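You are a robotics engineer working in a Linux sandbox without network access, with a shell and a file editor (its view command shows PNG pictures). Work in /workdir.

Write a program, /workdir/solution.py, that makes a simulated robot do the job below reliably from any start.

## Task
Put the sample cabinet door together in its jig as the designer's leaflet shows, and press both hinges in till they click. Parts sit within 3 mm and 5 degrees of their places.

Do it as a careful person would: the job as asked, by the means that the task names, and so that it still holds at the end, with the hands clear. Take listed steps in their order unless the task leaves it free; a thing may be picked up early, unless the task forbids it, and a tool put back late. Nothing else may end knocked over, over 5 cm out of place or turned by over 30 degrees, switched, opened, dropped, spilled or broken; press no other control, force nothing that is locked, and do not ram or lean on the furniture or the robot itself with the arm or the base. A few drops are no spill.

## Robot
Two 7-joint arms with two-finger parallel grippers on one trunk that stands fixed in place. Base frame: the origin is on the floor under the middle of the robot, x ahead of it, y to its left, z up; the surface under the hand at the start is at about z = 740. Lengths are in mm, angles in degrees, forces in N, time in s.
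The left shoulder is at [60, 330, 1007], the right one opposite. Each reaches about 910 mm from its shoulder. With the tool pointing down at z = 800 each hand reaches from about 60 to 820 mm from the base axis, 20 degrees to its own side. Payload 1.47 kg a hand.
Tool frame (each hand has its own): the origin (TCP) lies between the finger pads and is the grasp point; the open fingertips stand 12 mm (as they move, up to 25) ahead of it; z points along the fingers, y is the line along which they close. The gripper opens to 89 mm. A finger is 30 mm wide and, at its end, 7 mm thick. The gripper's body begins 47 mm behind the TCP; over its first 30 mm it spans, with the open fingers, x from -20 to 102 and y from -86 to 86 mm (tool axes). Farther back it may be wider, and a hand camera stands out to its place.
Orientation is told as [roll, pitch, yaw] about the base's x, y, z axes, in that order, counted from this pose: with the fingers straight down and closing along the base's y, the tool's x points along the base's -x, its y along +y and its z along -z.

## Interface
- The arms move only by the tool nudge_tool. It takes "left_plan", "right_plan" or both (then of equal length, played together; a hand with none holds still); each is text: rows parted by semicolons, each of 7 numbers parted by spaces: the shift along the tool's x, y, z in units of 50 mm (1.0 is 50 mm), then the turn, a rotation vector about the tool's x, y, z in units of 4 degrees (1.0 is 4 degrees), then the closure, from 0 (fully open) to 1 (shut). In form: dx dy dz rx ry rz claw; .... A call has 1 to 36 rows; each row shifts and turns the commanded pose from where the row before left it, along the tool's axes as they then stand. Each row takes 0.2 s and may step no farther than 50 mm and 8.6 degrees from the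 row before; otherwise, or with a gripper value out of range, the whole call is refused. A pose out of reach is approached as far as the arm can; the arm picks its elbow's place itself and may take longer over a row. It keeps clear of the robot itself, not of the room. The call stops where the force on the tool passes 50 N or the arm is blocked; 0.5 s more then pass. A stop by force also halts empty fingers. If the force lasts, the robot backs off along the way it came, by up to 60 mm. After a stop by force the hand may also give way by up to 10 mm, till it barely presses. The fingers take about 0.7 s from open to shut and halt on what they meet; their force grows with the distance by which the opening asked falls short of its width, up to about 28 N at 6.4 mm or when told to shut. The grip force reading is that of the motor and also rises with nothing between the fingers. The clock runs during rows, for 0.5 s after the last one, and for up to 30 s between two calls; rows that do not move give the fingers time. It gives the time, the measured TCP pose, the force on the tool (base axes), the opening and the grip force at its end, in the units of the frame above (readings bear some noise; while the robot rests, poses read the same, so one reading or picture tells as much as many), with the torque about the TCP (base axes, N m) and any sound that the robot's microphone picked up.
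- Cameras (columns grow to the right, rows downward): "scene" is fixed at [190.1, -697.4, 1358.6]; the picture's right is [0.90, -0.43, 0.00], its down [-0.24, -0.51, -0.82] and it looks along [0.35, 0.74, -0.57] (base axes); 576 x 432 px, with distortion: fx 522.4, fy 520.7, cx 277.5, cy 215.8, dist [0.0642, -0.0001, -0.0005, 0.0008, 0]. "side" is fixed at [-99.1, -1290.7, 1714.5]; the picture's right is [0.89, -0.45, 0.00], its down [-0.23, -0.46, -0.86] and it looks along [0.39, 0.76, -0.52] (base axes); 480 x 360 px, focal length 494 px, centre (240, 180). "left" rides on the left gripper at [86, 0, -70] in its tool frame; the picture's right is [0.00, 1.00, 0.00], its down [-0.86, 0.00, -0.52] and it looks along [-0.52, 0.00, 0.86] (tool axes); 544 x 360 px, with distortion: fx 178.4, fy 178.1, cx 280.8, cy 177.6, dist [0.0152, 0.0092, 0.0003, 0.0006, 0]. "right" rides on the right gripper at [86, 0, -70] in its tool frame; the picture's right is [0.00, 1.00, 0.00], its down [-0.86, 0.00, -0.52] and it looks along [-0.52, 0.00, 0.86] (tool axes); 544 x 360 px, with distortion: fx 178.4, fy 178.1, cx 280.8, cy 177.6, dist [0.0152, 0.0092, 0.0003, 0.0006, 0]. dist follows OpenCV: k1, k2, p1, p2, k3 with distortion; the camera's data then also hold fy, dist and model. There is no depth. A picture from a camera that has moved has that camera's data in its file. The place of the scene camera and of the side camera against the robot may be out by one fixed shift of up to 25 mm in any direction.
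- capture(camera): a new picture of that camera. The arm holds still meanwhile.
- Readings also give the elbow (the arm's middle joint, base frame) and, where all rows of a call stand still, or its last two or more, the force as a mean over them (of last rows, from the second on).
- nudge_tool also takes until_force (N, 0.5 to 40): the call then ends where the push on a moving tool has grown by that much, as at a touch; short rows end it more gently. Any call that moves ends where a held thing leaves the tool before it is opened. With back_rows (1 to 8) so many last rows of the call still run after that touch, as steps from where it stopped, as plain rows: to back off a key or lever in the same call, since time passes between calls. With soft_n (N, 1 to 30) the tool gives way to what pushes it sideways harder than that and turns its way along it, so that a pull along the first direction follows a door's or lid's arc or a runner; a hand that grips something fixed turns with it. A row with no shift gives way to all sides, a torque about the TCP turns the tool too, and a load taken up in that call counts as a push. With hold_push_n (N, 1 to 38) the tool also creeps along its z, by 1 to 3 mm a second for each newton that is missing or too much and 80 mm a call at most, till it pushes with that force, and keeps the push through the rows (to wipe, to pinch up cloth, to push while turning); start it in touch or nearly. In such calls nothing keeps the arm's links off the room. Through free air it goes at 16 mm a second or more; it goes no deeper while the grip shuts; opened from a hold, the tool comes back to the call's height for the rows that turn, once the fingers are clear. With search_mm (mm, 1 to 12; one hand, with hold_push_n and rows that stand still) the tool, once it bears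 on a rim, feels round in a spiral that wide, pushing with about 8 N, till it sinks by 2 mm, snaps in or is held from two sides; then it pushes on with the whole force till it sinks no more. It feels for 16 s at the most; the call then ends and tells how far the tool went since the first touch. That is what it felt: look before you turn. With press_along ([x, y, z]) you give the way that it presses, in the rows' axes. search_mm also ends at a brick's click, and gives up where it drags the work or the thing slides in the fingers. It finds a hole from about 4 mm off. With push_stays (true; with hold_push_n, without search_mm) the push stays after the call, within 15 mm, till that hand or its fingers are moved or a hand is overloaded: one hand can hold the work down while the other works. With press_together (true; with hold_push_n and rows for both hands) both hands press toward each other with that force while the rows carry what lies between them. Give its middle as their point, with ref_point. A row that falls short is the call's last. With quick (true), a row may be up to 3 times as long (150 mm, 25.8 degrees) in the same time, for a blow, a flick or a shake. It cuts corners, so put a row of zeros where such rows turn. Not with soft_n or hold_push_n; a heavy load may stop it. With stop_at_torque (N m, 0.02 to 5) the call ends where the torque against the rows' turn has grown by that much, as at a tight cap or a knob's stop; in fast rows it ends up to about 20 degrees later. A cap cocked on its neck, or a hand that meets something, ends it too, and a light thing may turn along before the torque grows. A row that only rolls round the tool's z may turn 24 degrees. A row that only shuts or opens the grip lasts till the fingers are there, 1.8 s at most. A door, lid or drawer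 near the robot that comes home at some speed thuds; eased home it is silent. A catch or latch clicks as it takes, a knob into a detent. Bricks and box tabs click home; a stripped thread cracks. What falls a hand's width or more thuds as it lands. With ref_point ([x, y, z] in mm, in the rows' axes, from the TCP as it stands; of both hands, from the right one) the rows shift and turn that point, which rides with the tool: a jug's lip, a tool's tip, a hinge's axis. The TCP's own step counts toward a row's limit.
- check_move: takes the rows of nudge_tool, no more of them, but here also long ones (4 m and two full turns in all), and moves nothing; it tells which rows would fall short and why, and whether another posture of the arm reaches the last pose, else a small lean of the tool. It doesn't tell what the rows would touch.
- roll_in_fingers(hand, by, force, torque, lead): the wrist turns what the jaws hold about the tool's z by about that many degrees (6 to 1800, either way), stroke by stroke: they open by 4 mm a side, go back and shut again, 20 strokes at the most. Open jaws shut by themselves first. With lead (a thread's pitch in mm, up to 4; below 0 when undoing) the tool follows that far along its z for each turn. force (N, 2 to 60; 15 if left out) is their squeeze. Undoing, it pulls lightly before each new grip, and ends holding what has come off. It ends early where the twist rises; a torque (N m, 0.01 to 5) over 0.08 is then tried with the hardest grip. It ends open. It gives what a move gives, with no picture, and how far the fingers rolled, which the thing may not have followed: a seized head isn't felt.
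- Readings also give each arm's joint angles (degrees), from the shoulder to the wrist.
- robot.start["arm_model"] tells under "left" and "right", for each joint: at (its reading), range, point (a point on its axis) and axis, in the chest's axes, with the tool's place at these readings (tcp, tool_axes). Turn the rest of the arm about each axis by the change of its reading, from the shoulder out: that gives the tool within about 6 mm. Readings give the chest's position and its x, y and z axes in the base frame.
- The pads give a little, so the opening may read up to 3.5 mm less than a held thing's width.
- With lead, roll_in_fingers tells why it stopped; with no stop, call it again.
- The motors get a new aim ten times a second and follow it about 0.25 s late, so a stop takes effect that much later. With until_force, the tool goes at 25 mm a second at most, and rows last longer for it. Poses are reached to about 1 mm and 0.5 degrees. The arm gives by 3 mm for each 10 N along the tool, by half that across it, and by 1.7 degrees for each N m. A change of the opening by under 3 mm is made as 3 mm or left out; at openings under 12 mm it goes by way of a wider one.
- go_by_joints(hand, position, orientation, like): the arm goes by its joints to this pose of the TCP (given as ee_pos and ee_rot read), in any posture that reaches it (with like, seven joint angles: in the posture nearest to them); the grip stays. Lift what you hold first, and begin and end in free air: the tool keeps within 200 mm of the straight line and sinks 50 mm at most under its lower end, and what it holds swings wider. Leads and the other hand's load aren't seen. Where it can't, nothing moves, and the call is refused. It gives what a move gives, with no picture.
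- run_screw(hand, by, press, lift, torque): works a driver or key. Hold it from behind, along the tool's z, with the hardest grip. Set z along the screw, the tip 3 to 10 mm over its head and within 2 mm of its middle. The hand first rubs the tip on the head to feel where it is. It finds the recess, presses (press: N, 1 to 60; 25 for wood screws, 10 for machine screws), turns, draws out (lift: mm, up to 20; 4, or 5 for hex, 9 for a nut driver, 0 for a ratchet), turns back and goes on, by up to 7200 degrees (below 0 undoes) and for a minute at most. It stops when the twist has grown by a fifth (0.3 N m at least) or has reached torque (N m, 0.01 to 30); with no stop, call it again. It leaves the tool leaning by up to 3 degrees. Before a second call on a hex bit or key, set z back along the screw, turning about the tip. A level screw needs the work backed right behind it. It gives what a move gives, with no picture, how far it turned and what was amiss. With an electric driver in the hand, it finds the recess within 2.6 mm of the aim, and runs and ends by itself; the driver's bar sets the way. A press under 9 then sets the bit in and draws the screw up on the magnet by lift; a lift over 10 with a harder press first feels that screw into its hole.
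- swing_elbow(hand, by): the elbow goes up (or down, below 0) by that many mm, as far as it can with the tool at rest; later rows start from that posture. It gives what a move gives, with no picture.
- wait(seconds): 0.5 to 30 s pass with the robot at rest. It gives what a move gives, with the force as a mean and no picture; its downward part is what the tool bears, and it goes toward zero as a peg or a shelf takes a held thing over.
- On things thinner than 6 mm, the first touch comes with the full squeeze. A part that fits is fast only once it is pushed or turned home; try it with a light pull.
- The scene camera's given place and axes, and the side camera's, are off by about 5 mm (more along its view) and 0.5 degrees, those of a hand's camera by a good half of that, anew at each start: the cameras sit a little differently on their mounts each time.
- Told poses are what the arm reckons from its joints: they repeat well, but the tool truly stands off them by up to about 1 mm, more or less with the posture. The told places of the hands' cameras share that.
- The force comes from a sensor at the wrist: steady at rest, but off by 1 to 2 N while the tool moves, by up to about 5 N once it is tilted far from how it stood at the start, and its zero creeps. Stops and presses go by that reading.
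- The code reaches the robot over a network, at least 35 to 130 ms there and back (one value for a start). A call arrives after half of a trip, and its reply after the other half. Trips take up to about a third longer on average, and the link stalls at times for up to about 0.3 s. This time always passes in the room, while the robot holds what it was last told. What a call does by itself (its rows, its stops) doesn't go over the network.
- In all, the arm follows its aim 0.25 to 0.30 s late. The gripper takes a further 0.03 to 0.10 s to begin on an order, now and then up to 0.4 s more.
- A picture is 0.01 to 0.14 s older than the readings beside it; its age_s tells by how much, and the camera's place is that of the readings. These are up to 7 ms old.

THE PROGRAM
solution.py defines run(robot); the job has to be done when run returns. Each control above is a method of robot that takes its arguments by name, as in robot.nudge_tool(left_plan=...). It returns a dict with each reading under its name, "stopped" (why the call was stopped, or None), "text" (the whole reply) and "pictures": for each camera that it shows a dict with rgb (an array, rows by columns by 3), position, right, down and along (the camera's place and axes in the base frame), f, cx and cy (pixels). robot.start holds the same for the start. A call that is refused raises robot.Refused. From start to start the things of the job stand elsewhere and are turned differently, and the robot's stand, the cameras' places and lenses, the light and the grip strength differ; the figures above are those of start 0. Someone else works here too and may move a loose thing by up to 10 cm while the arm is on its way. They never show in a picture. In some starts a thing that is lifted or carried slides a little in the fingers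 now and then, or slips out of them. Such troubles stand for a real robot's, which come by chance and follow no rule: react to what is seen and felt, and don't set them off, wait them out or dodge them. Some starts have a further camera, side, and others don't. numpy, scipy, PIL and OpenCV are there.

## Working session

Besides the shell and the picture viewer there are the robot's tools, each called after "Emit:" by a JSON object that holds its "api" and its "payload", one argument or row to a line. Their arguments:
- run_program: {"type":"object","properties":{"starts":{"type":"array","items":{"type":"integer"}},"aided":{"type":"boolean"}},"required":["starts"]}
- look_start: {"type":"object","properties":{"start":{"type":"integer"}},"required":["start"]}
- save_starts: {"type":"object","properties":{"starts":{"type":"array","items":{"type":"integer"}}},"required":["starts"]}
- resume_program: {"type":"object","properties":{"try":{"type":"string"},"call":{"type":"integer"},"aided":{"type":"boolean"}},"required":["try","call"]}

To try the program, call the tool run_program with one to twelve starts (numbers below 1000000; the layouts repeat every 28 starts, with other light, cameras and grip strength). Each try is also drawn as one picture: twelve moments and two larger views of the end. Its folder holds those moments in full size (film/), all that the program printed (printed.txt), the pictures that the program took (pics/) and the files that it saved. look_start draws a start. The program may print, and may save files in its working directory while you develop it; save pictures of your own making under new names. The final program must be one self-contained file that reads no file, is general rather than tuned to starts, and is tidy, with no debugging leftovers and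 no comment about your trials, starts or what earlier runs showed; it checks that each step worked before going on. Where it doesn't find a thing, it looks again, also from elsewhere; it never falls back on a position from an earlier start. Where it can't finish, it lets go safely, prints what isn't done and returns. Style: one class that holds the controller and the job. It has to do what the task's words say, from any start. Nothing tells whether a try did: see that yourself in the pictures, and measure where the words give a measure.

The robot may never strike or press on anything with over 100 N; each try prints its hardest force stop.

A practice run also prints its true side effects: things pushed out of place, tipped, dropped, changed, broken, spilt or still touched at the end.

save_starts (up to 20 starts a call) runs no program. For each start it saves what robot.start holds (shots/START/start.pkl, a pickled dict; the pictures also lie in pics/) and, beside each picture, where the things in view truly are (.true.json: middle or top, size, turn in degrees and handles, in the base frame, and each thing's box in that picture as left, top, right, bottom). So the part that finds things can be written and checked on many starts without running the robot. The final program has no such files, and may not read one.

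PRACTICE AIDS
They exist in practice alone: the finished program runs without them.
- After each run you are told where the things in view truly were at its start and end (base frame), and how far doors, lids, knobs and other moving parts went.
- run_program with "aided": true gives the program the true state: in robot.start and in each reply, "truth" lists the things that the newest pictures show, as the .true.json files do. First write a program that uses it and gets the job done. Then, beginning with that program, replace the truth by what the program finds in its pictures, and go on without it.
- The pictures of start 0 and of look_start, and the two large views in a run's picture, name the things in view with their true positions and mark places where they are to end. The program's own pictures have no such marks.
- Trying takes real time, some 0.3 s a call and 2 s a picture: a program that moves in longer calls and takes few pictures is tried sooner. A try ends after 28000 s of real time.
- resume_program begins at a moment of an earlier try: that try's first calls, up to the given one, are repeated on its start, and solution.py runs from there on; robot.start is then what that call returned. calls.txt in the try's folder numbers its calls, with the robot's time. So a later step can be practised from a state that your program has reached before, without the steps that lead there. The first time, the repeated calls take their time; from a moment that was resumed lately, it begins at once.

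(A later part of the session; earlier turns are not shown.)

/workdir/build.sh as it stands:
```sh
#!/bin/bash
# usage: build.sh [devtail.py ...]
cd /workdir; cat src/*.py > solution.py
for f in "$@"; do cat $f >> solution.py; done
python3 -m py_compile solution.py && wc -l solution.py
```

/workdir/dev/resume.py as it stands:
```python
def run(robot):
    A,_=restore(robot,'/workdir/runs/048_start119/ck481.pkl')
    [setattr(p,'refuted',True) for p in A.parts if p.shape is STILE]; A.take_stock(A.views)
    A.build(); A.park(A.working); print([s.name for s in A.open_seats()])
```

```bash
cd /workdir && cat src/e_shapes.py src/g_grips.py src/h_seats.py
```

```text
# -------------------------------------------------------------------------------------- the kit

def make_shape(solids, edges, spacing, **details):
    """A thing's boxes, the main one first, and the points on its edges that pictures show."""
    samples = edge_samples(np.concatenate(edges), spacing)
    return SimpleNamespace(**{"solids": np.array(solids), "screens": np.array(solids),
                              "outline": lambda eye: samples, **details})


def ring(radius, corners=16):
    angles = np.linspace(0, 2 * np.pi, corners + 1)
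    points = radius / np.cos(np.pi / corners) * np.c_[np.cos(angles), np.sin(angles), 0 * angles]
    return np.stack([points[:-1], points[1:]], 1)


def end_edges(solid):
    """The edges of a box's two faces across y."""
    return [edge for edge in box_edges(solid) if edge[0, 1] == edge[1, 1]]


NO_BOXES = np.zeros((0, 4, 4))
TABLE_HEIGHT, BOARD_THICKNESS, STILE_HEIGHT = 740.0, 9.0, 45.0
BOARD = box((-170, 190), 390, (-BOARD_THICKNESS, 0))
JIG_BLOCKS = np.array(
    [shift(x, y) @ box(14.5, 20, (0, 24)) for x in (-25.5, 25.5) for y in (-120, 80)]
    + [shift(0, y) @ box(30, 5.5, (0, 16)) for y in (-206.5, 206.5)]
    + [shift(x, -272) @ box(16, 25, (0, 20)) for x in (-105, -5, 95)]
    + [shift(x, -352) @ box(14, 14, (0, 8)) for x in (-80, 0)])
RACK_PLACES = np.array([shift(x, 310, 20) for x in range(-130, 141, 54)])
RACKS = np.array([place @ box((4.4 * side, 13 * side), 40, (-20, -8))
                  for place in RACK_PLACES for side in (-1, 1)])
KNOB = box((-41, -11), (135, 165), (7, 37))
KNOB_STILE = box(11, 200, (0, STILE_HEIGHT))
JIG = make_shape([KNOB_STILE, KNOB, *JIG_BLOCKS], [
    box_edges(solid, True) for solid in (KNOB_STILE, BOARD, *JIG_BLOCKS)], 6)
# The table, the walls and the counter beside it, as they stand round the jig at the start.
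ROOM = np.array([
    box((-247, 450), 500, (-700, -BOARD_THICKNESS)), box(1500, (505, 700), 1500),
    box((455, 700), 1500, 1500), box((-135, 700), (-1200, -508), (-700, 170)),
    box((-40, 700), (-1200, -570), (170, 300))])
TRUNK = np.array([box((-200, 175), 460, (600, 742)), box((-120, -10), 50, (742, 1800))])
LEAFLET_SHEET = turn(Y, 31) @ box((0, 4), 210, (0, 310))
LEAFLET = make_shape([LEAFLET_SHEET, box((100, 190), 210, (0, 160))], [
    apply(LEAFLET_SHEET, [(-1, -1, 1), (-1, -1, -1), (-1, -1, -1), (-1, 1, -1), (-1, 1, -1),
                          (-1, 1, 1)]).reshape(-1, 2, 3)], 8, screens=NO_BOXES)

# A part's own frame is the jig's frame moved to the part's middle, as the part sits in the door.
RAIL_PITCH, RAIL_LENGTH, TENON_LENGTH, GROOVE_DEPTH = 177.5, 107.0, 18.0, 8.0
RAIL_BODY = box(11, 22.5, RAIL_LENGTH / 2)
TENONS = np.array([shift(z=end * 62.5) @ box(4, 13.5, TENON_LENGTH / 2) for end in (-1, 1)])
TENON_EDGES = np.array(
    [((x, y, end * 55), (x, y, end * 69)) for x in (-4, 4) for y in (-13.5, 13.5) for end in (-1, 1)]
    + [((x, -11, end * 71.5), (x, 11, end * 71.5)) for x in (-1.5, 1.5) for end in (-1, 1)])
RAIL = make_shape([RAIL_BODY, *TENONS], [box_edges(RAIL_BODY), TENON_EDGES], 5, name="rail",
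                  symmetries=[np.eye(4), turn(Y, 180)],
                  screens=np.array([RAIL_BODY, *(TENONS @ box(1, 1, 0.72))]))
SLAT_BODY = box(4, 73, 20)
SLAT = make_shape([SLAT_BODY], [box_edges(SLAT_BODY)], 4, name="slat",
                  symmetries=[np.eye(4)] + [turn(axis, 180) for axis in (X, Y, Z)])
SLAT_ENDS = make_shape([SLAT_BODY], [end_edges(SLAT_BODY)], 3)
STILE_BODY = box(11, 200, STILE_HEIGHT / 2)
HOLE_PLACES = np.array([(0, y, STILE_HEIGHT / 2) for y in (-130, 130)])
HOLE_EDGES = np.concatenate([ring(7.0) + place for place in HOLE_PLACES])
STILE_MARKS = make_shape([STILE_BODY], [end_edges(STILE_BODY), HOLE_EDGES], 3)
STILE = make_shape([STILE_BODY], [box_edges(STILE_BODY), HOLE_EDGES], 6, name="hinge stile",
                   symmetries=[np.eye(4), turn(Z, 180)])
HINGE_RADIUS, HINGE_LENGTH = 7.0, 32.0


def hinge_outline(eye):
    """The rim of the barrel as seen from the eye: its two sides and the arcs at its ends."""
    facing = np.arctan2(eye[1], eye[0])
    side = np.arccos(HINGE_RADIUS / max(np.hypot(*eye[:2]), HINGE_RADIUS))
    points, tangents = [], []
    for angle in (facing - side, facing + side):
        for z in np.arange(-13, 14, 2.0):
            points.append((HINGE_RADIUS * np.cos(angle), HINGE_RADIUS * np.sin(angle), z))
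            tangents.append(Z)
    for z in (-15.0, 15.0):
        away = np.pi * (np.sign(z) * eye[2] > 15)
        for angle in facing + away + np.linspace(-1, 1, 7):
            points.append((HINGE_RADIUS * np.cos(angle), HINGE_RADIUS * np.sin(angle), z))
            tangents.append((-np.sin(angle), np.cos(angle), 0))
    return np.array(points), np.array(tangents)


HINGE = SimpleNamespace(name="hinge", screens=NO_BOXES, outline=hinge_outline,
                        symmetries=[turn(Z, spin) for spin in range(0, 360, 30)],
                        solids=box(HINGE_RADIUS, HINGE_RADIUS, HINGE_LENGTH / 2)[None])


# ---------------------------------------------------------------------------------------- grips

FINGER_PLAY = 12.0
APPROACH, LIFT, HOVER = 80.0, 60.0, 30.0
SKEWS = ([(0, 0)], [(15, 0), (-15, 0), (30, 0), (-30, 0), (0, 4), (0, 7), (0, 10)])
# Shifts along and across a part and turns about the vertical to try where it lands on a ledge.
DODGES = {"rail": [(1.5, 0, 0), (-1.5, 0, 0), (0, 2, 0), (0, -2, 0), (3, 0, 0), (-3, 0, 0),
                   (0, 4, 0), (0, -4, 0), (5, 0, 0), (-5, 0, 0)],
          "slat": [(1.3, 0, 0), (-1.3, 0, 0), (0, 0, 0.8), (0, 0, -0.8), (2.5, 0, 0), (-2.5, 0, 0),
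                   (1.3, 1.5, 0.8), (-1.3, -1.5, 0.8), (1.3, -1.5, -0.8), (-1.3, 1.5, -0.8)],
          "hinge stile": [(1.3, 0, 0), (-1.3, 0, 0), (0, 0, 0.5), (0, 0, -0.5), (0, 2, 0), (0, -2, 0),
                          (2.6, 0, 0), (-2.6, 0, 0)],
          "hinge": [(0, 1.6, 0), (0, -1.6, 0), (1.6, 0, 0), (-1.6, 0, 0), (0, 3.2, 0), (0, -3.2, 0),
                    (2.5, 2, 0), (-2.5, -2, 0), (2.5, -2, 0), (-2.5, 2, 0)]}
# How far short of its seat a part may be let go, with the cost of that, and the push that seats it.
SHORTS = {"slat": ((0, 0), (6, 1.5), (12, 3), (20, 4), (32, 5), (50, 6), (75, 7)),
          "hinge": ((5, 0), (8, 2))}
PUSHES = {"rail": 12, "slat": 8, "hinge stile": 20, "hinge": 40}
# Shifts along the tool's x and z and turns about its y by which a part may have slid.
SLIDES = [(0, 0, 0), (5, 0, 0), (-5, 0, 0), (0, 6, 0), (0, 0, 8), (0, 0, -8), (0, 12, 0),
          (12, 0, 0), (-12, 0, 0), (0, 0, 18), (0, 0, -18)]
# The costs from which another way is looked for, and from which a part is shoved rather than taken.
DEAR, HOPELESS = 10.0, 30.0
MOST_MOVES, MOST_SETBACKS, MOST_KNOCKS = 80, 18, 2


def make_grips(shape, closing):
    """Tool poses in the part's frame that pinch it along one of its axes, and their costs."""
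    half = box_parts(shape.solids[0])[2]
    width, axis = 2 * half[closing], np.eye(3)[closing]
    short, long = sorted({0, 1, 2} - {closing}, key=lambda index: half[index])
    half = half.clip(max=90)

    def grid(short_ticks, long_ticks):
        return np.array([u * np.eye(3)[short] + v * np.eye(3)[long]
                         for u in short_ticks for v in long_ticks])

    touch, play, least, angles = half[[short, long]], half[[short, long]] - (2, 0), 0.3, range(0, 360, 10)
    if shape is HINGE and closing == 2:
        touch, play, angles = (4, 4), (5, 12), (90,)
    elif shape is HINGE:
        touch[0] = 0.5
    elif shape is STILE and closing == 2:
        play[0], least, angles = 10, 0.15, (90, 270)
    face = grid(np.linspace(-1, 1, 12) * touch[0], np.linspace(-1, 1, 45) * touch[1])
    tips = grid(np.linspace(-1, 1, 11) * play[0], np.linspace(-1, 1, 13) * play[1])
    along = np.eye(3)[long]
    sides = [pose(rotation=np.c_[side * np.cross(axis, along), side * axis, along]) for side in (-1, 1)]
    turns = np.array([turn(axis, angle) @ side for angle in angles for side in sides])
    tools = (np.array([pose(tip) for tip in tips])[:, None] @ turns).reshape(-1, 4, 4)
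    local = apply(inverse(tools), face)
    touching = (np.abs(local[..., 0]) < 13.5) & (local[..., 2] < -1.5) & (local[..., 2] > -36)
    counts = touching.sum(1)
    centres = touching @ face / counts.clip(1)[:, None]
    depths = -(touching * local[..., 2]).sum(1) / counts.clip(1)
    tools = tools @ shift(z=-fingertip(width))
    body = np.concatenate([gripper_boxes(width)[4:], gripper_boxes(width + FINGER_PLAY)[4:]])
    good = (counts > least * counts.max()) & (box_gaps(tools[:, None] @ body, 0, shape.solids).min(1) > 5)
    good &= box_gaps(tools[:, None] @ gripper_boxes(width)[4:6], 0, shape.solids).min(1) > 3
    costs = (counts.max() / counts.clip(1) + ((centres / (25, 25, 45)) ** 2).sum(1)
             + ((3.7 - depths).clip(0) / 1.5) ** 2)
    return SimpleNamespace(width=width, tools=tools[good], centres=centres[good], costs=costs[good])


GRIPS = {shape.name: [make_grips(shape, axis) for axis in axes]
         for shape, axes in ((RAIL, (1, 0)), (SLAT, (0, 2)), (STILE, (0, 2)), (HINGE, (1, 2)))}


def held_by_edges(part):
    """Whether the fingers hold a slat or the stile from above and below, as it sits in the door."""
    return part.shape is not HINGE and abs(part.grip[1, 2]) > 0.7


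def room_costs(tools, opening, sweeps, obstacles):
    """Grows as the gripper, swept from each tool pose, comes near obstacles; infinite at a touch."""
    solids, costs = gripper_boxes(opening), np.zeros(len(tools))
    sweeps = np.broadcast_to(sweeps, (len(tools), 3))
    for pieces, least, enough, scale in ((solids[:4], 1.4, 3.5, 2), (solids[4:], 4, 12.0, 6)):
        live = np.flatnonzero(np.isfinite(costs))
        gaps = box_gaps(tools[live, None] @ pieces, sweeps[live, None], obstacles, enough).min(1)
        costs[live] += np.where(gaps > least, ((enough - gaps) / scale) ** 2, np.inf)
    return costs


def tip_poses(points, leans):
    """Poses that set the shut fingers' end on a point; dearer by lean and away from the first point."""
    turns = [turn(apply(turn(Z, heading), X), lean) @ turn(Z, yaw) @ pose(rotation=TOOL_DOWN)
             for lean in leans for heading in range(0, 360, 45 if lean else 360) for yaw in range(0, 360, 30)]
    tips = np.array([pose(point) @ turned for point in points for turned in turns])
    costs = (np.linalg.norm(tips[:, :3, 3] - points[0], axis=1) / 10
             + np.degrees(np.arccos(-tips[:, 2, 2].clip(-1))) / 2)
    return tips @ shift(z=-fingertip(0)), costs


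def make_goal(frame, cost=0.0, seat=None, short=0.0):
    """A pose at which to let go of a part: on the board, or in a seat and short of its end."""
    return SimpleNamespace(frame=shift(z=short) @ frame, home=frame, cost=cost, seat=seat, short=short,
                           depth=0.0 if seat is None else seat.depth - short)


def cheapest(plans):
    return min((plan for plan in plans if plan is not None), key=lambda plan: plan.cost, default=None)


# ---------------------------------------------------------------------------------- the leaflet

SHOULDER = STILE_HEIGHT + RAIL_LENGTH
DOOR_TOP = SHOULDER + STILE_HEIGHT
HINGE_PROUD = 17.0
STILE_SEAT = shift(z=SHOULDER + STILE_HEIGHT / 2)


def make_seat(step, name, shape, kind, frame, mouth, guide, lead=0.0):
    """A part's place in the jig's frame.

    The part enters at the height of the mouth, after passing between other parts for the length
    of the lead. The guide is what a camera sees of the mouth.
    """
    foot = apply(frame @ shape.solids, -Z)[:, 2].min()
    return SimpleNamespace(step=step, name=name, shape=shape, kind=kind, frame=frame, guide=guide,
                           lead=lead, mouth=np.r_[frame[:2, 3], mouth], depth=mouth - foot + lead)


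def rail_seat(name, kind, y):
    frame = shift(0, y, STILE_HEIGHT + RAIL_LENGTH / 2) @ turn(Z, 180 * (y > 0))
    return make_seat(0, name, RAIL, kind, frame, STILE_HEIGHT, JIG)


def rail_tops(places):
    edges = np.r_[box_edges(RAIL_BODY, True), TENON_EDGES[TENON_EDGES[:, 0, 2] > 0]].reshape(-1, 3)
    frames = [shift(0, y, SHOULDER - RAIL_LENGTH / 2) for y in places]
    return make_shape(NO_BOXES, [apply(frame, edges).reshape(-1, 2, 3) for frame in frames], 3)


def slat_seat(row, kind, side):
    frame = shift(0, side * RAIL_PITCH / 2, STILE_HEIGHT - GROOVE_DEPTH + 40 * row - 20)
    return make_seat(row, f"the {kind} slat of row {row}", SLAT, kind, frame, SHOULDER,
                     rail_tops((0, side * RAIL_PITCH)), TENON_LENGTH)


def hinge_seat(name, y):
    guide = make_shape(NO_BOXES, [box_edges(STILE_SEAT @ STILE_BODY, True), ring(7.0) + (0, y, DOOR_TOP)], 4)
    frame = shift(0, y, DOOR_TOP + HINGE_PROUD - HINGE_LENGTH / 2)
    return make_seat(5, name, HINGE, HINGE.name, frame, DOOR_TOP, guide)


SEATS = [rail_seat("the middle rail", "middle", 0), rail_seat("the left end rail", "end", RAIL_PITCH),
         rail_seat("the right end rail", "end", -RAIL_PITCH),
         *[slat_seat(row, kind, side) for row in (1, 2, 3) for kind, side in (("teal", 1), ("cream", -1))],
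         make_seat(4, "the hinge stile", STILE, STILE.name, STILE_SEAT, SHOULDER + TENON_LENGTH,
                   rail_tops((-RAIL_PITCH, 0, RAIL_PITCH))),
         hinge_seat("the left hinge", 130), hinge_seat("the right hinge", -130)]
LAST_STEP = {seat.shape.name: seat.step for seat in SEATS}
```

```bash
cd /workdir && cp solution.py v/final_052.py && rm -rf v/src_052 && cp -r src v/src_052 && python3 -c "import time;t=time.time();import solution;print(time.time()-t)" && grep -n "print(" solution.py
```

```text
2.766512393951416
2539:            print(f"Stopped early: {error!r}")
2542:        print("Not in place: " + ", ".join(undone) if undone else "The door is assembled.")
```

Emit:
{"api": "run_program", "payload": {
  "starts": [200,202,203,205,208,210,213,214]
}}

```text
start 200: the program ran to its end; ended at 1906 s after 1212 calls; force stops 0; side effects: none; picture: runs/052_start200/film.png
truly, at the start (base frame, mm): end rail middle [652.0, -324.0, 760.0], turned 75.0 degrees; middle rail middle [679.0, -41.0, 760.0], turned 118.0 degrees; end rail middle [686.0, -243.0, 760.0], turned -144.0 degrees; beadboard slat middle [385.0, 330.0, 769.0], turned -90.0 degrees; beadboard slat middle [493.0, 330.0, 769.0], turned -90.0 degrees; beadboard slat middle [655.0, 330.0, 769.0], turned -90.0 degrees; beadboard slat middle [439.0, 330.0, 769.0], turned -90.0 degrees; beadboard slat middle [547.0, 330.0, 769.0], turned -90.0 degrees; beadboard slat middle [601.0, 330.0, 769.0], turned -90.0 degrees; hinge stile middle [395.0, 20.0, 771.0], turned -89.0 degrees; barrel hinge middle [408.0, -381.0, 747.0], turned 178.0 degrees; barrel hinge middle [599.0, -41.0, 756.0], turned -73.0 degrees; knob stile middle [500.0, 20.0, 771.0],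 turned -90.0 degrees; door kit board middle [525.0, 20.0, 756.0], turned -90.0 degrees; door leaflet middle [854.0, 36.0, 873.0], turned -90.0 degrees
truly, at the end (base frame, mm): end rail middle [515.0, -157.0, 847.0], turned 90.0 degrees; middle rail middle [516.0, 20.0, 847.0], turned -90.0 degrees; end rail middle [515.0, 198.0, 847.0], turned -90.0 degrees; beadboard slat middle [516.0, 109.0, 886.0], turned -90.0 degrees; beadboard slat middle [516.0, 108.0, 846.0], turned -90.0 degrees; beadboard slat middle [515.0, 108.0, 806.0], turned -90.0 degrees; beadboard slat middle [516.0, -69.0, 886.0], turned -90.0 degrees; beadboard slat middle [515.0, -69.0, 846.0], turned -90.0 degrees; beadboard slat middle [515.0, -69.0, 806.0], turned -90.0 degrees; hinge stile middle [516.0, 21.0, 923.0], turned -90.0 degrees; barrel hinge middle [515.0, -109.0, 947.0], turned 169.0 degrees; barrel hinge middle [516.0, 151.0, 947.0], turned -34.0 degrees; drink can ring pull middle [553.0, -623.0, 1024.0], turned to -0.0 degrees (shut 0.0, open 100.0)
truly, parts that move: drink can ring pull turns from 0 (shut) to 100 (open) degrees: -0 at the start, -0 to -0 on the way, -0 at the end
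The door is assembled.

start 202: the program ran to its end; ended at 917 s after 600 calls; force stops 0; side effects: none; picture: runs/052_start202/film.png
truly, at the start (base frame, mm): end rail middle [512.0, -364.0, 771.0], turned -103.0 degrees; middle rail middle [685.0, -103.0, 760.0], turned -96.0 degrees; end rail middle [712.0, -222.0, 760.0], turned 26.0 degrees; beadboard slat middle [435.0, 330.0, 769.0], turned -90.0 degrees; beadboard slat middle [543.0, 330.0, 769.0], turned -90.0 degrees; beadboard slat middle [705.0, 330.0, 769.0], turned -90.0 degrees; beadboard slat middle [489.0, 330.0, 769.0], turned -90.0 degrees; beadboard slat middle [597.0, 330.0, 769.0], turned -90.0 degrees; beadboard slat middle [651.0, 330.0, 769.0], turned -90.0 degrees; hinge stile middle [445.0, 20.0, 771.0], turned -89.0 degrees; barrel hinge middle [721.0, -315.0, 756.0], turned -112.0 degrees; barrel hinge middle [643.0, -381.0, 747.0], turned -94.0 degrees; knob stile middle [550.0, 20.0, 771.0], turned -90.0 degrees; door kit board middle [575.0, 20.0, 756.0], turned -90.0 degrees
truly, at the end (base frame, mm): end rail middle [565.0, 198.0, 847.0], turned -90.0 degrees; middle rail middle [565.0, 21.0, 847.0], turned 90.0 degrees; end rail middle [566.0, -157.0, 847.0], turned 90.0 degrees; beadboard slat middle [565.0, 109.0, 886.0], turned -90.0 degrees; beadboard slat middle [565.0, 109.0, 846.0], turned -90.0 degrees; beadboard slat middle [565.0, 110.0, 806.0], turned -90.0 degrees; beadboard slat middle [565.0, -68.0, 886.0], turned -90.0 degrees; beadboard slat middle [566.0, -70.0, 846.0], turned -90.0 degrees; beadboard slat middle [566.0, -67.0, 806.0], turned -90.0 degrees; hinge stile middle [566.0, 20.0, 923.0], turned -90.0 degrees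; barrel hinge middle [566.0, 150.0, 947.0], turned 168.0 degrees; barrel hinge middle [566.0, -110.0, 947.0], turned 125.0 degrees
truly, parts that move: drink can ring pull turns from 0 (shut) to 100 (open) degrees: -0 at the start, -0 to -0 on the way, -0 at the end
The door is assembled.

start 203: the program ran to its end; ended at 1305 s after 825 calls; force stops 0; side effects: none; picture: runs/052_start203/film.png
truly, at the start (base frame, mm): end rail middle [674.0, -153.0, 760.0], turned 173.0 degrees; middle rail middle [593.0, -128.0, 799.0], turned -89.0 degrees; end rail middle [735.0, -301.0, 760.0], turned 142.0 degrees; beadboard slat middle [435.0, 330.0, 769.0], turned -90.0 degrees; beadboard slat middle [543.0, 330.0, 769.0], turned -90.0 degrees; beadboard slat middle [705.0, 330.0, 769.0], turned -90.0 degrees; beadboard slat middle [489.0, 330.0, 769.0], turned -90.0 degrees; beadboard slat middle [597.0, 330.0, 769.0], turned -90.0 degrees; beadboard slat middle [651.0, 330.0, 769.0], turned -90.0 degrees; hinge stile middle [445.0, 20.0, 771.0], turned -89.0 degrees; barrel hinge middle [547.0, -286.0, 756.0], turned 148.0 degrees; barrel hinge middle [680.0, -56.0, 756.0], turned 148.0 degrees; knob stile middle [550.0, 20.0, 771.0], turned -90.0 degrees; door kit board middle [575.0, 20.0, 756.0], turned -90.0 degrees
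truly, at the end (base frame, mm): end rail middle [565.0, -157.0, 847.0], turned 90.0 degrees; middle rail middle [565.0, 21.0, 847.0], turned 90.0 degrees; end rail middle [566.0, 198.0, 847.0], turned -90.0 degrees; beadboard slat middle [565.0, 109.0, 886.0], turned -90.0 degrees; beadboard slat middle [566.0, 110.0, 806.0], turned -90.0 degrees; beadboard slat middle [566.0, 109.0, 846.0], turned -90.0 degrees; beadboard slat middle [566.0, -68.0, 886.0], turned -90.0 degrees; beadboard slat middle [566.0, -69.0, 846.0], turned -90.0 degrees; beadboard slat middle [565.0, -68.0, 806.0], turned -90.0 degrees; hinge stile middle [565.0, 21.0, 923.0], turned -90.0 degrees; barrel hinge middle [565.0, -109.0, 947.0], turned -128.0 degrees; barrel hinge middle [565.0, 151.0, 947.0], turned -11.0 degrees
truly, parts that move: drink can ring pull turns from 0 (shut) to 100 (open) degrees: -0 at the start, -0 to -0 on the way, -0 at the end
The door is assembled.

start 205: the program ran to its end; ended at 1820 s after 1071 calls; force stops 0; side effects: none; picture: runs/052_start205/film.png
truly, at the start (base frame, mm): end rail middle [690.0, -260.0, 760.0], turned 70.0 degrees; middle rail middle [649.0, -160.0, 760.0], turned 15.0 degrees; end rail middle [700.0, -103.0, 760.0], turned -3.0 degrees; beadboard slat middle [385.0, 280.0, 769.0], turned -90.0 degrees; beadboard slat middle [493.0, 280.0, 769.0], turned -90.0 degrees; beadboard slat middle [655.0, 280.0, 769.0], turned -90.0 degrees; beadboard slat middle [439.0, 280.0, 769.0], turned -90.0 degrees; beadboard slat middle [547.0, 280.0, 769.0], turned -90.0 degrees; beadboard slat middle [601.0, 280.0, 769.0], turned -90.0 degrees; hinge stile middle [395.0, -30.0, 771.0], turned -89.0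 degrees; barrel hinge middle [583.0, -310.0, 756.0], turned -20.0 degrees; barrel hinge middle [352.0, -332.0, 756.0], turned 36.0 degrees; knob stile middle [500.0, -30.0, 771.0], turned -90.0 degrees; door kit board middle [525.0, -30.0, 756.0], turned -90.0 degrees
truly, at the end (base frame, mm): end rail middle [515.0, -208.0, 847.0], turned 90.0 degrees; middle rail middle [515.0, -30.0, 847.0], turned -90.0 degrees; end rail middle [515.0, 147.0, 847.0], turned -90.0 degrees; beadboard slat middle [515.0, 58.0, 886.0], turned -90.0 degrees; beadboard slat middle [515.0, 58.0, 846.0], turned -90.0 degrees; beadboard slat middle [515.0, 60.0, 806.0], turned -90.0 degrees; beadboard slat middle [515.0, -120.0, 846.0], turned -90.0 degrees; beadboard slat middle [515.0, -120.0, 886.0], turned -90.0 degrees; beadboard slat middle [514.0, -120.0, 806.0], turned -90.0 degrees; hinge stile middle [515.0, -30.0, 923.0], turned -90.0 degrees; barrel hinge middle [515.0, -160.0, 947.0], turned 166.0 degrees; barrel hinge middle [515.0, 100.0, 947.0], turned -79.0 degrees
truly, parts that move: drink can ring pull turns from 0 (shut) to 100 (open) degrees: -0 at the start, -0 to -0 on the way, -0 at the end
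The door is assembled.

start 208: the program ran to its end; ended at 3781 s after 2477 calls; force stops 0; side effects: none; picture: runs/052_start208/film.png
truly, at the start (base frame, mm): end rail middle [507.0, -117.0, 760.0], turned 177.0 degrees; middle rail middle [456.0, -184.0, 755.0], turned -149.0 degrees; end rail middle [815.0, -100.0, 760.0], turned -121.0 degrees; beadboard slat middle [535.0, 330.0, 769.0], turned -90.0 degrees; beadboard slat middle [643.0, 330.0, 769.0], turned -90.0 degrees; beadboard slat middle [805.0, 330.0, 769.0], turned -90.0 degrees; beadboard slat middle [589.0, 330.0, 769.0], turned -90.0 degrees; beadboard slat middle [697.0, 330.0, 769.0], turned -90.0 degrees; beadboard slat middle [751.0, 330.0, 769.0], turned -90.0 degrees; hinge stile middle [545.0, 20.0, 771.0], turned -89.0 degrees; barrel hinge middle [513.0, -415.0, 747.0], turned -93.0 degrees; barrel hinge middle [712.0, -273.0, 756.0], turned 101.0 degrees; knob stile middle [650.0, 20.0, 771.0], turned -90.0 degrees
truly, at the end (base frame, mm): end rail middle [665.0, 198.0, 847.0], turned -90.0 degrees; middle rail middle [665.0, 20.0, 847.0], turned 90.0 degrees; end rail middle [665.0, -157.0, 847.0], turned 90.0 degrees; beadboard slat middle [665.0, 109.0, 806.0], turned -90.0 degrees; beadboard slat middle [665.0, 110.0, 846.0], turned -90.0 degrees; beadboard slat middle [665.0, 109.0, 886.0], turned -90.0 degrees; beadboard slat middle [665.0, -68.0, 806.0], turned 90.0 degrees; beadboard slat middle [665.0, -69.0, 846.0], turned -90.0 degrees; beadboard slat middle [665.0, -68.0, 886.0], turned 90.0 degrees; hinge stile middle [665.0, 20.0, 923.0], turned -90.0 degrees; barrel hinge middle [665.0, 150.0, 947.0], turned 180.0 degrees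; barrel hinge middle [695.0, -224.0, 765.0], turned 101.0 degrees
Not in place: the right hinge

start 210: the program ran to its end; ended at 1010 s after 645 calls; force stops 0; side effects: none; picture: runs/052_start210/film.png
truly, at the start (base frame, mm): end rail middle [448.0, -182.0, 760.0], turned -170.0 degrees; middle rail middle [803.0, -170.0, 760.0], turned -155.0 degrees; end rail middle [665.0, -273.0, 760.0], turned 175.0 degrees; beadboard slat middle [485.0, 280.0, 769.0], turned -90.0 degrees; beadboard slat middle [593.0, 280.0, 769.0], turned -90.0 degrees; beadboard slat middle [755.0, 280.0, 769.0], turned -90.0 degrees; beadboard slat middle [539.0, 280.0, 769.0], turned -90.0 degrees; beadboard slat middle [647.0, 280.0, 769.0], turned -90.0 degrees; beadboard slat middle [701.0, 280.0, 769.0], turned -90.0 degrees; hinge stile middle [495.0, -30.0, 771.0], turned -89.0 degrees; barrel hinge middle [725.0, -392.0, 756.0], turned 47.0 degrees; barrel hinge middle [577.0, -410.0, 756.0], turned 34.0 degrees; knob stile middle [600.0, -30.0, 771.0], turned -90.0 degrees; door kit board middle [625.0, -30.0, 756.0], turned -90.0 degrees
truly, at the end (base frame, mm): end rail middle [616.0, -207.0, 847.0], turned 90.0 degrees; middle rail middle [616.0, -29.0, 847.0], turned 90.0 degrees; end rail middle [615.0, 148.0, 847.0], turned -90.0 degrees; beadboard slat middle [616.0, 59.0, 846.0], turned -90.0 degrees; beadboard slat middle [616.0, 59.0, 806.0], turned -90.0 degrees; beadboard slat middle [616.0, 59.0, 886.0], turned -90.0 degrees; beadboard slat middle [616.0, -118.0, 886.0], turned 90.0 degrees; beadboard slat middle [616.0, -117.0, 846.0], turned -90.0 degrees; beadboard slat middle [616.0, -117.0, 806.0], turned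 -90.0 degrees; hinge stile middle [616.0, -29.0, 923.0], turned -90.0 degrees; barrel hinge middle [616.0, 101.0, 947.0], turned 175.0 degrees; barrel hinge middle [616.0, -159.0, 947.0], turned -169.0 degrees
truly, parts that move: drink can ring pull turns from 0 (shut) to 100 (open) degrees: -0 at the start, -0 to -0 on the way, -0 at the end
The door is assembled.

start 213: the program ran to its end; ended at 1112 s after 706 calls; force stops 0; side effects: none; picture: runs/052_start213/film.png
truly, at the start (base frame, mm): end rail middle [512.0, -323.0, 760.0], turned 101.0 degrees; middle rail middle [757.0, -102.0, 768.0], turned 140.0 degrees; end rail middle [786.0, -326.0, 760.0], turned 102.0 degrees; beadboard slat middle [535.0, 330.0, 769.0], turned -90.0 degrees; beadboard slat middle [643.0, 330.0, 769.0], turned -90.0 degrees; beadboard slat middle [805.0, 330.0, 769.0], turned -90.0 degrees; beadboard slat middle [589.0, 330.0, 769.0], turned -90.0 degrees; beadboard slat middle [697.0, 330.0, 769.0], turned -90.0 degrees; beadboard slat middle [751.0, 330.0, 769.0], turned -90.0 degrees; hinge stile middle [545.0, 20.0, 771.0], turned -89.0 degrees; barrel hinge middle [757.0, -140.0, 756.0], turned -14.0 degrees; barrel hinge middle [589.0, -285.0, 756.0], turned 179.0 degrees; knob stile middle [650.0, 20.0, 771.0], turned -90.0 degrees; door kit board middle [675.0, 20.0, 756.0], turned -90.0 degrees
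truly, at the end (base frame, mm): end rail middle [666.0, -157.0, 847.0], turned 90.0 degrees; middle rail middle [666.0, 20.0, 847.0], turned 90.0 degrees; end rail middle [666.0, 198.0, 847.0], turned -90.0 degrees; beadboard slat middle [666.0, 110.0, 806.0], turned -90.0 degrees; beadboard slat middle [666.0, 110.0, 846.0], turned -90.0 degrees; beadboard slat middle [666.0, 110.0, 886.0], turned -90.0 degrees; beadboard slat middle [665.0, -68.0, 806.0], turned 90.0 degrees; beadboard slat middle [666.0, -67.0, 886.0], turned -90.0 degrees; beadboard slat middle [666.0, -67.0, 846.0], turned 90.0 degrees; hinge stile middle [665.0, 20.0, 923.0], turned -90.0 degrees; barrel hinge middle [665.0, -110.0, 947.0], turned 163.0 degrees; barrel hinge middle [665.0, 150.0, 947.0], turned -171.0 degrees
The door is assembled.

start 214: the program ran to its end; ended at 1167 s after 720 calls; force stops 0; side effects: none; picture: runs/052_start214/film.png
truly, at the start (base frame, mm): end rail middle [435.0, -175.0, 795.0], turned -96.0 degrees; middle rail middle [571.0, -221.0, 760.0], turned 163.0 degrees; end rail middle [666.0, -412.0, 756.0], turned -148.0 degrees; beadboard slat middle [385.0, 330.0, 769.0], turned -90.0 degrees; beadboard slat middle [493.0, 330.0, 769.0], turned -90.0 degrees; beadboard slat middle [655.0, 330.0, 769.0], turned -90.0 degrees; beadboard slat middle [439.0, 330.0, 769.0], turned -90.0 degrees; beadboard slat middle [547.0, 330.0, 769.0], turned -90.0 degrees; beadboard slat middle [601.0, 330.0, 769.0], turned -90.0 degrees; hinge stile middle [395.0, 20.0, 771.0], turned -89.0 degrees; barrel hinge middle [475.0, -263.0, 756.0], turned -164.0 degrees; barrel hinge middle [610.0, -397.0, 747.0], turned 140.0 degrees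; knob stile middle [500.0, 20.0, 771.0], turned -90.0 degrees; door kit board middle [525.0, 20.0, 756.0], turned -90.0 degrees
truly, at the end (base frame, mm): end rail middle [516.0, 197.0, 847.0], turned -90.0 degrees; middle rail middle [515.0, 19.0, 847.0], turned 90.0 degrees; end rail middle [515.0, -158.0, 847.0], turned 90.0 degrees; beadboard slat middle [516.0, 108.0, 886.0], turned -90.0 degrees; beadboard slat middle [516.0, 108.0, 846.0], turned -90.0 degrees; beadboard slat middle [515.0, 108.0, 806.0], turned -90.0 degrees; beadboard slat middle [515.0, -69.0, 886.0], turned -90.0 degrees; beadboard slat middle [515.0, -70.0, 846.0], turned -90.0 degrees; beadboard slat middle [515.0, -70.0, 806.0], turned -90.0 degrees; hinge stile middle [516.0, 20.0, 923.0], turned -90.0 degrees; barrel hinge middle [516.0, 150.0, 947.0], turned -170.0 degrees; barrel hinge middle [516.0, -110.0, 947.0], turned 145.0 degrees
The door is assembled.
```

View /workdir/runs/052_start208/film.png

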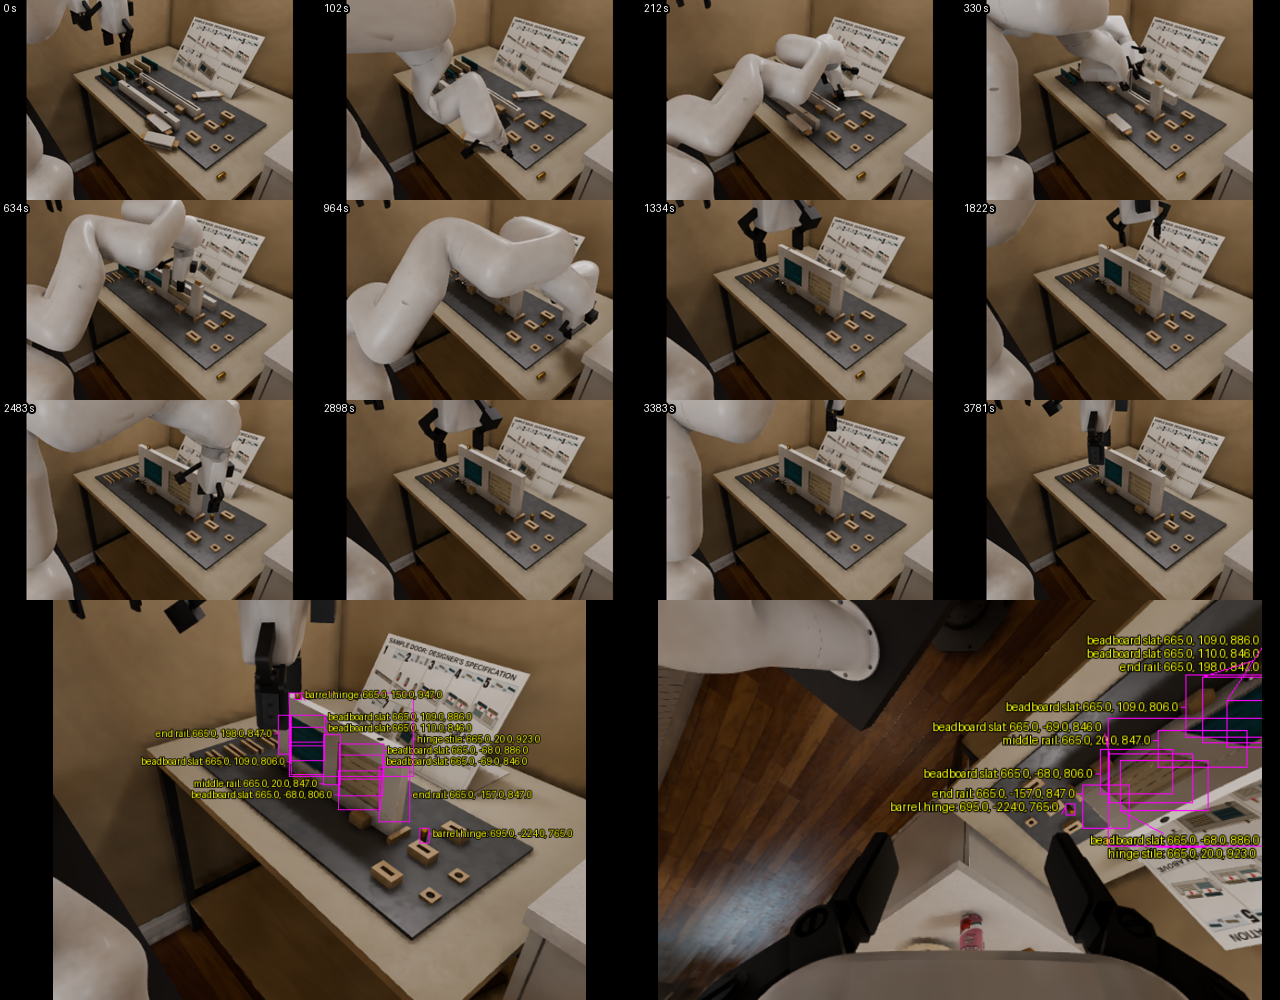

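```bash
cd /workdir && ls runs/052_start208 && cat tr.sh seg.sh rs.sh && cat dev/log.py && wc -l runs/052_start208/calls.txt && sed -n '1,5p' runs/052_start208/calls.txt | cut -c1-250
```

```text
calls.txt
film
film.png
pics
printed.txt
solution.py
#!/bin/bash
# usage: tr.sh rundir [fromcall] [tocall] : notes only, with call numbers
awk -v a=${2:-0} -v b=${3:-99999} '/^#/{n=substr($1,2)+0; if($0~/stopped|sound|heard/ && $0!~/changed by as much/ && n>=a && n<=b) print substr($0,1,12) substr($0,index($0," o")); next} n>=a && n<=b {print n, $0}' /workdir/runs/$1*/trace.txt | sed 's/   > //; s/  */ /g; s/\[ /[/g; s/array//g' | cut -c1-${W:-170}
#!/bin/bash
awk -v a=$2 -v b=$3 '/^#/{n=substr($1,2)+0} n>=a && n<=b' /workdir/runs/$1/trace.txt | grep -v "capture\|checkpoint" | sed 's/ M\[[^]]*\]//; s/; the commanded.*//; s/  */ /g; s/ t[0-9]*\/[0-9]*//; s/stopped in row [0-9]* ([a-z]* hand): the force on the tool changed.*/STOP/; s/{.until_force.: \([0-9.]*\)}/u\1/' | cut -c1-${4:-150}
#!/bin/bash
# usage: rs.sh rundirprefix call : build a solution that resumes from a checkpoint
d=$(ls -d /workdir/runs/$1*)
cat > /workdir/dev/resume.py <<F
def run(robot):
    A,_=restore(robot,'$d/ck$(printf %03d $2).pkl')
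    $3
    A.build(); A.park(A.working); print([s.name for s in A.open_seats()])
F
/workdir/build.sh dev/log.py dev/resume.py


import pickle, time as _time, os as _os
class Tap:
    """dev: logs every call"""
    def __init__(s, robot):
        s.r=robot; s.start=robot.start; s.Refused=robot.Refused; s.n=0; s.f=open('trace.txt','w'); s.t0=_time.time(); s.true=None; s.seen=[]
    def db(s,h,a,b):
        B=link_balls(s.A.arms[h],np.array([a,b],float)); return np.linalg.norm(B[0]-B[1],axis=1).max()
    def __getattr__(s,name):
        def call(**kw):
            try: r=getattr(s.r,name)(**kw)
            except s.Refused as x:
                print(f'-- refused {name} {x}',np.round(kw.get('like',0)),file=s.f,flush=True); raise
            s.n+=1
            if name=='capture': s.true=r.get('truth'); s.seen.append(s.true or [])
            h=kw.get('hand') or kw.get('camera') or ('left' if 'left_plan' in kw else 'right')
            o={k:v for k,v in kw.items() if not k.endswith('_plan') and k not in('hand','camera','position','orientation','like')}
            if name=='capture': print(f'#{s.n} capture {h}',file=s.f,flush=True)
            else:
                extra=[l for l in r['text'].split('\n') if not l.startswith(('t:','left_','right_','chest','left joints','right joints','stops so far'))]
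                print(f"#{s.n} t{r['t']:.0f}/{_time.time()-s.t0:.0f} {name[:5]} {h} {o or ''} p{r[h+'_ee_pos']} F{r[h+'_wrist_force']} M{r[h+'_moment']} o{r[h+'_opening']}",
                      *( [np.round(r[h+'_joint angles']).astype(int), 'dq %.0f'%np.abs(np.array(kw['like'])-r[h+'_joint angles']).max(), 'db %.0f'%s.db(h,kw['like'],r[h+'_joint angles']), np.round(kw['like']).astype(int) if np.abs(np.array(kw['like'])-r[h+'_joint angles']).max()>15 else ''] if 'like' in kw else []),*[e[:230] for e in extra],file=s.f,flush=True)
            return r
        return call
def slim(v):
    d=dict(vars(v)); d['image']=np.clip(v.image,0,255).round().astype(np.uint8); return d
np.set_printoptions(suppress=True,precision=2,linewidth=170,legacy='1.25')

def _canvas(v,s=2):
    return cv2.resize(np.clip(v.image[...,::-1]*1.1,0,255).astype(np.uint8),None,fx=s,fy=s,interpolation=cv2.INTER_CUBIC)
def _note(self,*a,view=None,part=None,frame=None,shapes=(),say=False):
    t=' '.join(('%.2f'%x if isinstance(x,(float,np.floating)) else str(x)) for x in a)
    print('   >',t,file=self.robot.f,flush=True)
    if say and a[0] in ("ERROR",): print(t)
    if view is not None:
        im=_canvas(view)
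        for sh,T in list(shapes)+([(part.shape,frame)] if part is not None else []):
            p,_=sh.outline(apply(inverse(T),view.camera[:3,3])); p=apply(T,p)
            for q in (project(view,p[visible(view,p,np.concatenate([self.screens(part),T@sh.screens]))])+.5)*2-.5:
                cv2.circle(im,(int(round(q[0])),int(round(q[1]))),1,(0,0,255),-1)
        cv2.putText(im,t[:70],(5,20),0,.6,(0,255,255),2); cv2.imwrite('n%03d_%s.jpg'%(self.robot.n,a[0]),im)
        pickle.dump((slim(view),None if part is None else (part.shape.name,frame),self.screens(part)),open('n%03d_%s.pkl'%(self.robot.n,a[0]),'wb'))
DoorAssembler.note=_note
_SH={s.name:s for s in (RAIL,SLAT,STILE,HINGE)}
_IM={}
def _imfile(o):
    if id(o) not in _IM:
        f=_os.path.abspath('im%03d.npy'%len(_IM)); np.save(f,np.clip(o,0,255).round().astype(np.uint8)); _IM[id(o)]=(f,o)
    return _IM[id(o)][0]
class _P(pickle.Pickler):
    def persistent_id(s,o):
        if isinstance(o,np.ndarray) and o.shape[1:]==(544,3): return ('img',cv2.imencode('.png',np.clip(o,0,255).round().astype(np.uint8))[1].tobytes()) if 0 else ('imf',_imfile(o))
        for k,v in _SH.items():
            if o is v: return ('shape',k)
        for i,v in enumerate(SEATS):
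            if o is v: return ('seat',i)
class _U(pickle.Unpickler):
    def persistent_load(s,p): return np.load(p[1]).astype(np.float32) if p[0]=='imf' else _SH[p[1]] if p[0]=='shape' else SEATS[p[1]]
def checkpoint(A,tag='',extra=None):
    d={k:v for k,v in vars(A).items() if k not in('robot','reading','views','last_means')}
    if getattr(A.robot,'vid',None) is not A.views:
        A.robot.vid=A.views; A.robot.vfile=_os.path.abspath('views%03d.pkl'%A.robot.n)
        pickle.dump([slim(v) for v in A.views],open(A.robot.vfile,'wb'))
    d['views']=A.robot.vfile
    with open('ck%03d.pkl'%A.robot.n,'wb') as f: _P(f).dump((d,extra,{k:v for k,v in A.reading.items() if k not in('pictures','truth')}))
    print('== checkpoint',A.robot.n,tag,file=A.robot.f,flush=True)
def restore(robot,path):
    d,extra,reading=_U(open(path,'rb')).load()
    A=DoorAssembler.__new__(DoorAssembler); vars(A).update({'knocks':0,'room':d['jig']@ROOM,**d},last_means=None)
    if robot is None: robot=SimpleNamespace(start=reading,Refused=KeyError)
    A.robot=Tap(robot); A.robot.A=A; A.reading=robot.start; A.robot.n=int(path.split('/')[-1][2:-4])
    A.views=[SimpleNamespace(**{'paint':None,**v,'image':v['image'].astype(np.float32)}) for v in pickle.load(open(A.views,'rb'))]
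    A.robot.vid=A.views; A.robot.vfile=d['views']
    return A,extra
def _truth(self,part,frame):
    T=[t for t in (self.robot.true or []) if part.shape.name in t['name'].replace('hinge stile','stile' if part.shape is HINGE else 'hinge stile')]
    if not T: return ''
    t=min(T,key=lambda t:np.linalg.norm(t['centre']-frame[:3,3])); ext=np.abs((frame@part.shape.solids)[:,2,:3]).sum(1)+(frame@part.shape.solids)[:,2,3]
    return 'T%s tilt %s/%.0f'%(np.round(t['centre']-frame[:3,3],1),t.get('tilt'),np.degrees(np.arccos(min(1,abs(frame[2,2])))))
DoorAssembler.truth=_truth
DoorAssembler.mark=lambda self: checkpoint(self,[q.name for q in self.open_seats()])
def run(robot):
    A=DoorAssembler(Tap(robot)); A.robot.A=A; A.run()
_stock=DoorAssembler.take_stock
def _ts(self,views):
    true={}
    for T in self.robot.seen:
        for t in T:
            if any(k in t['name'] for k in ('slat','rail','hinge')): true[t['name'],tuple(np.round(np.divide(t['centre'],3)))]=t
    self.robot.seen=self.robot.seen[-30:]
    pickle.dump(list(true.values()),open('true%03d.pkl'%self.robot.n,'wb'))
    old=self.views; self.views=views; checkpoint(self,'stock'); _os.rename('ck%03d.pkl'%self.robot.n,'st%03d.pkl'%self.robot.n); self.views=old
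    t0=_time.time(); _stock(self,views)
    if true:
        for p in self.parts:
            d=min(np.linalg.norm(t['centre']-p.pose[:3,3]) for t in true.values())
            if d>3.5: self.note('FALSE',p.shape.name,p.pose[:3,3].round(),d,say=True)
    self.note('stocked',len(self.parts),'%.0fs'%(_time.time()-t0),say=len(self.parts)<12)
DoorAssembler.take_stock=_ts
_survey=DoorAssembler.survey
def _sv(self,places,unseen):
    if places is SURVEY: self.robot.seen=[]
    return _survey(self,places,unseen)
DoorAssembler.survey=_sv
2477 runs/052_start208/calls.txt
1 2.9 s go_by_joints
2 8.7 s nudge_tool
3 10.2 s go_by_joints
4 11.7 s go_by_joints
5 11.8 s capture
```

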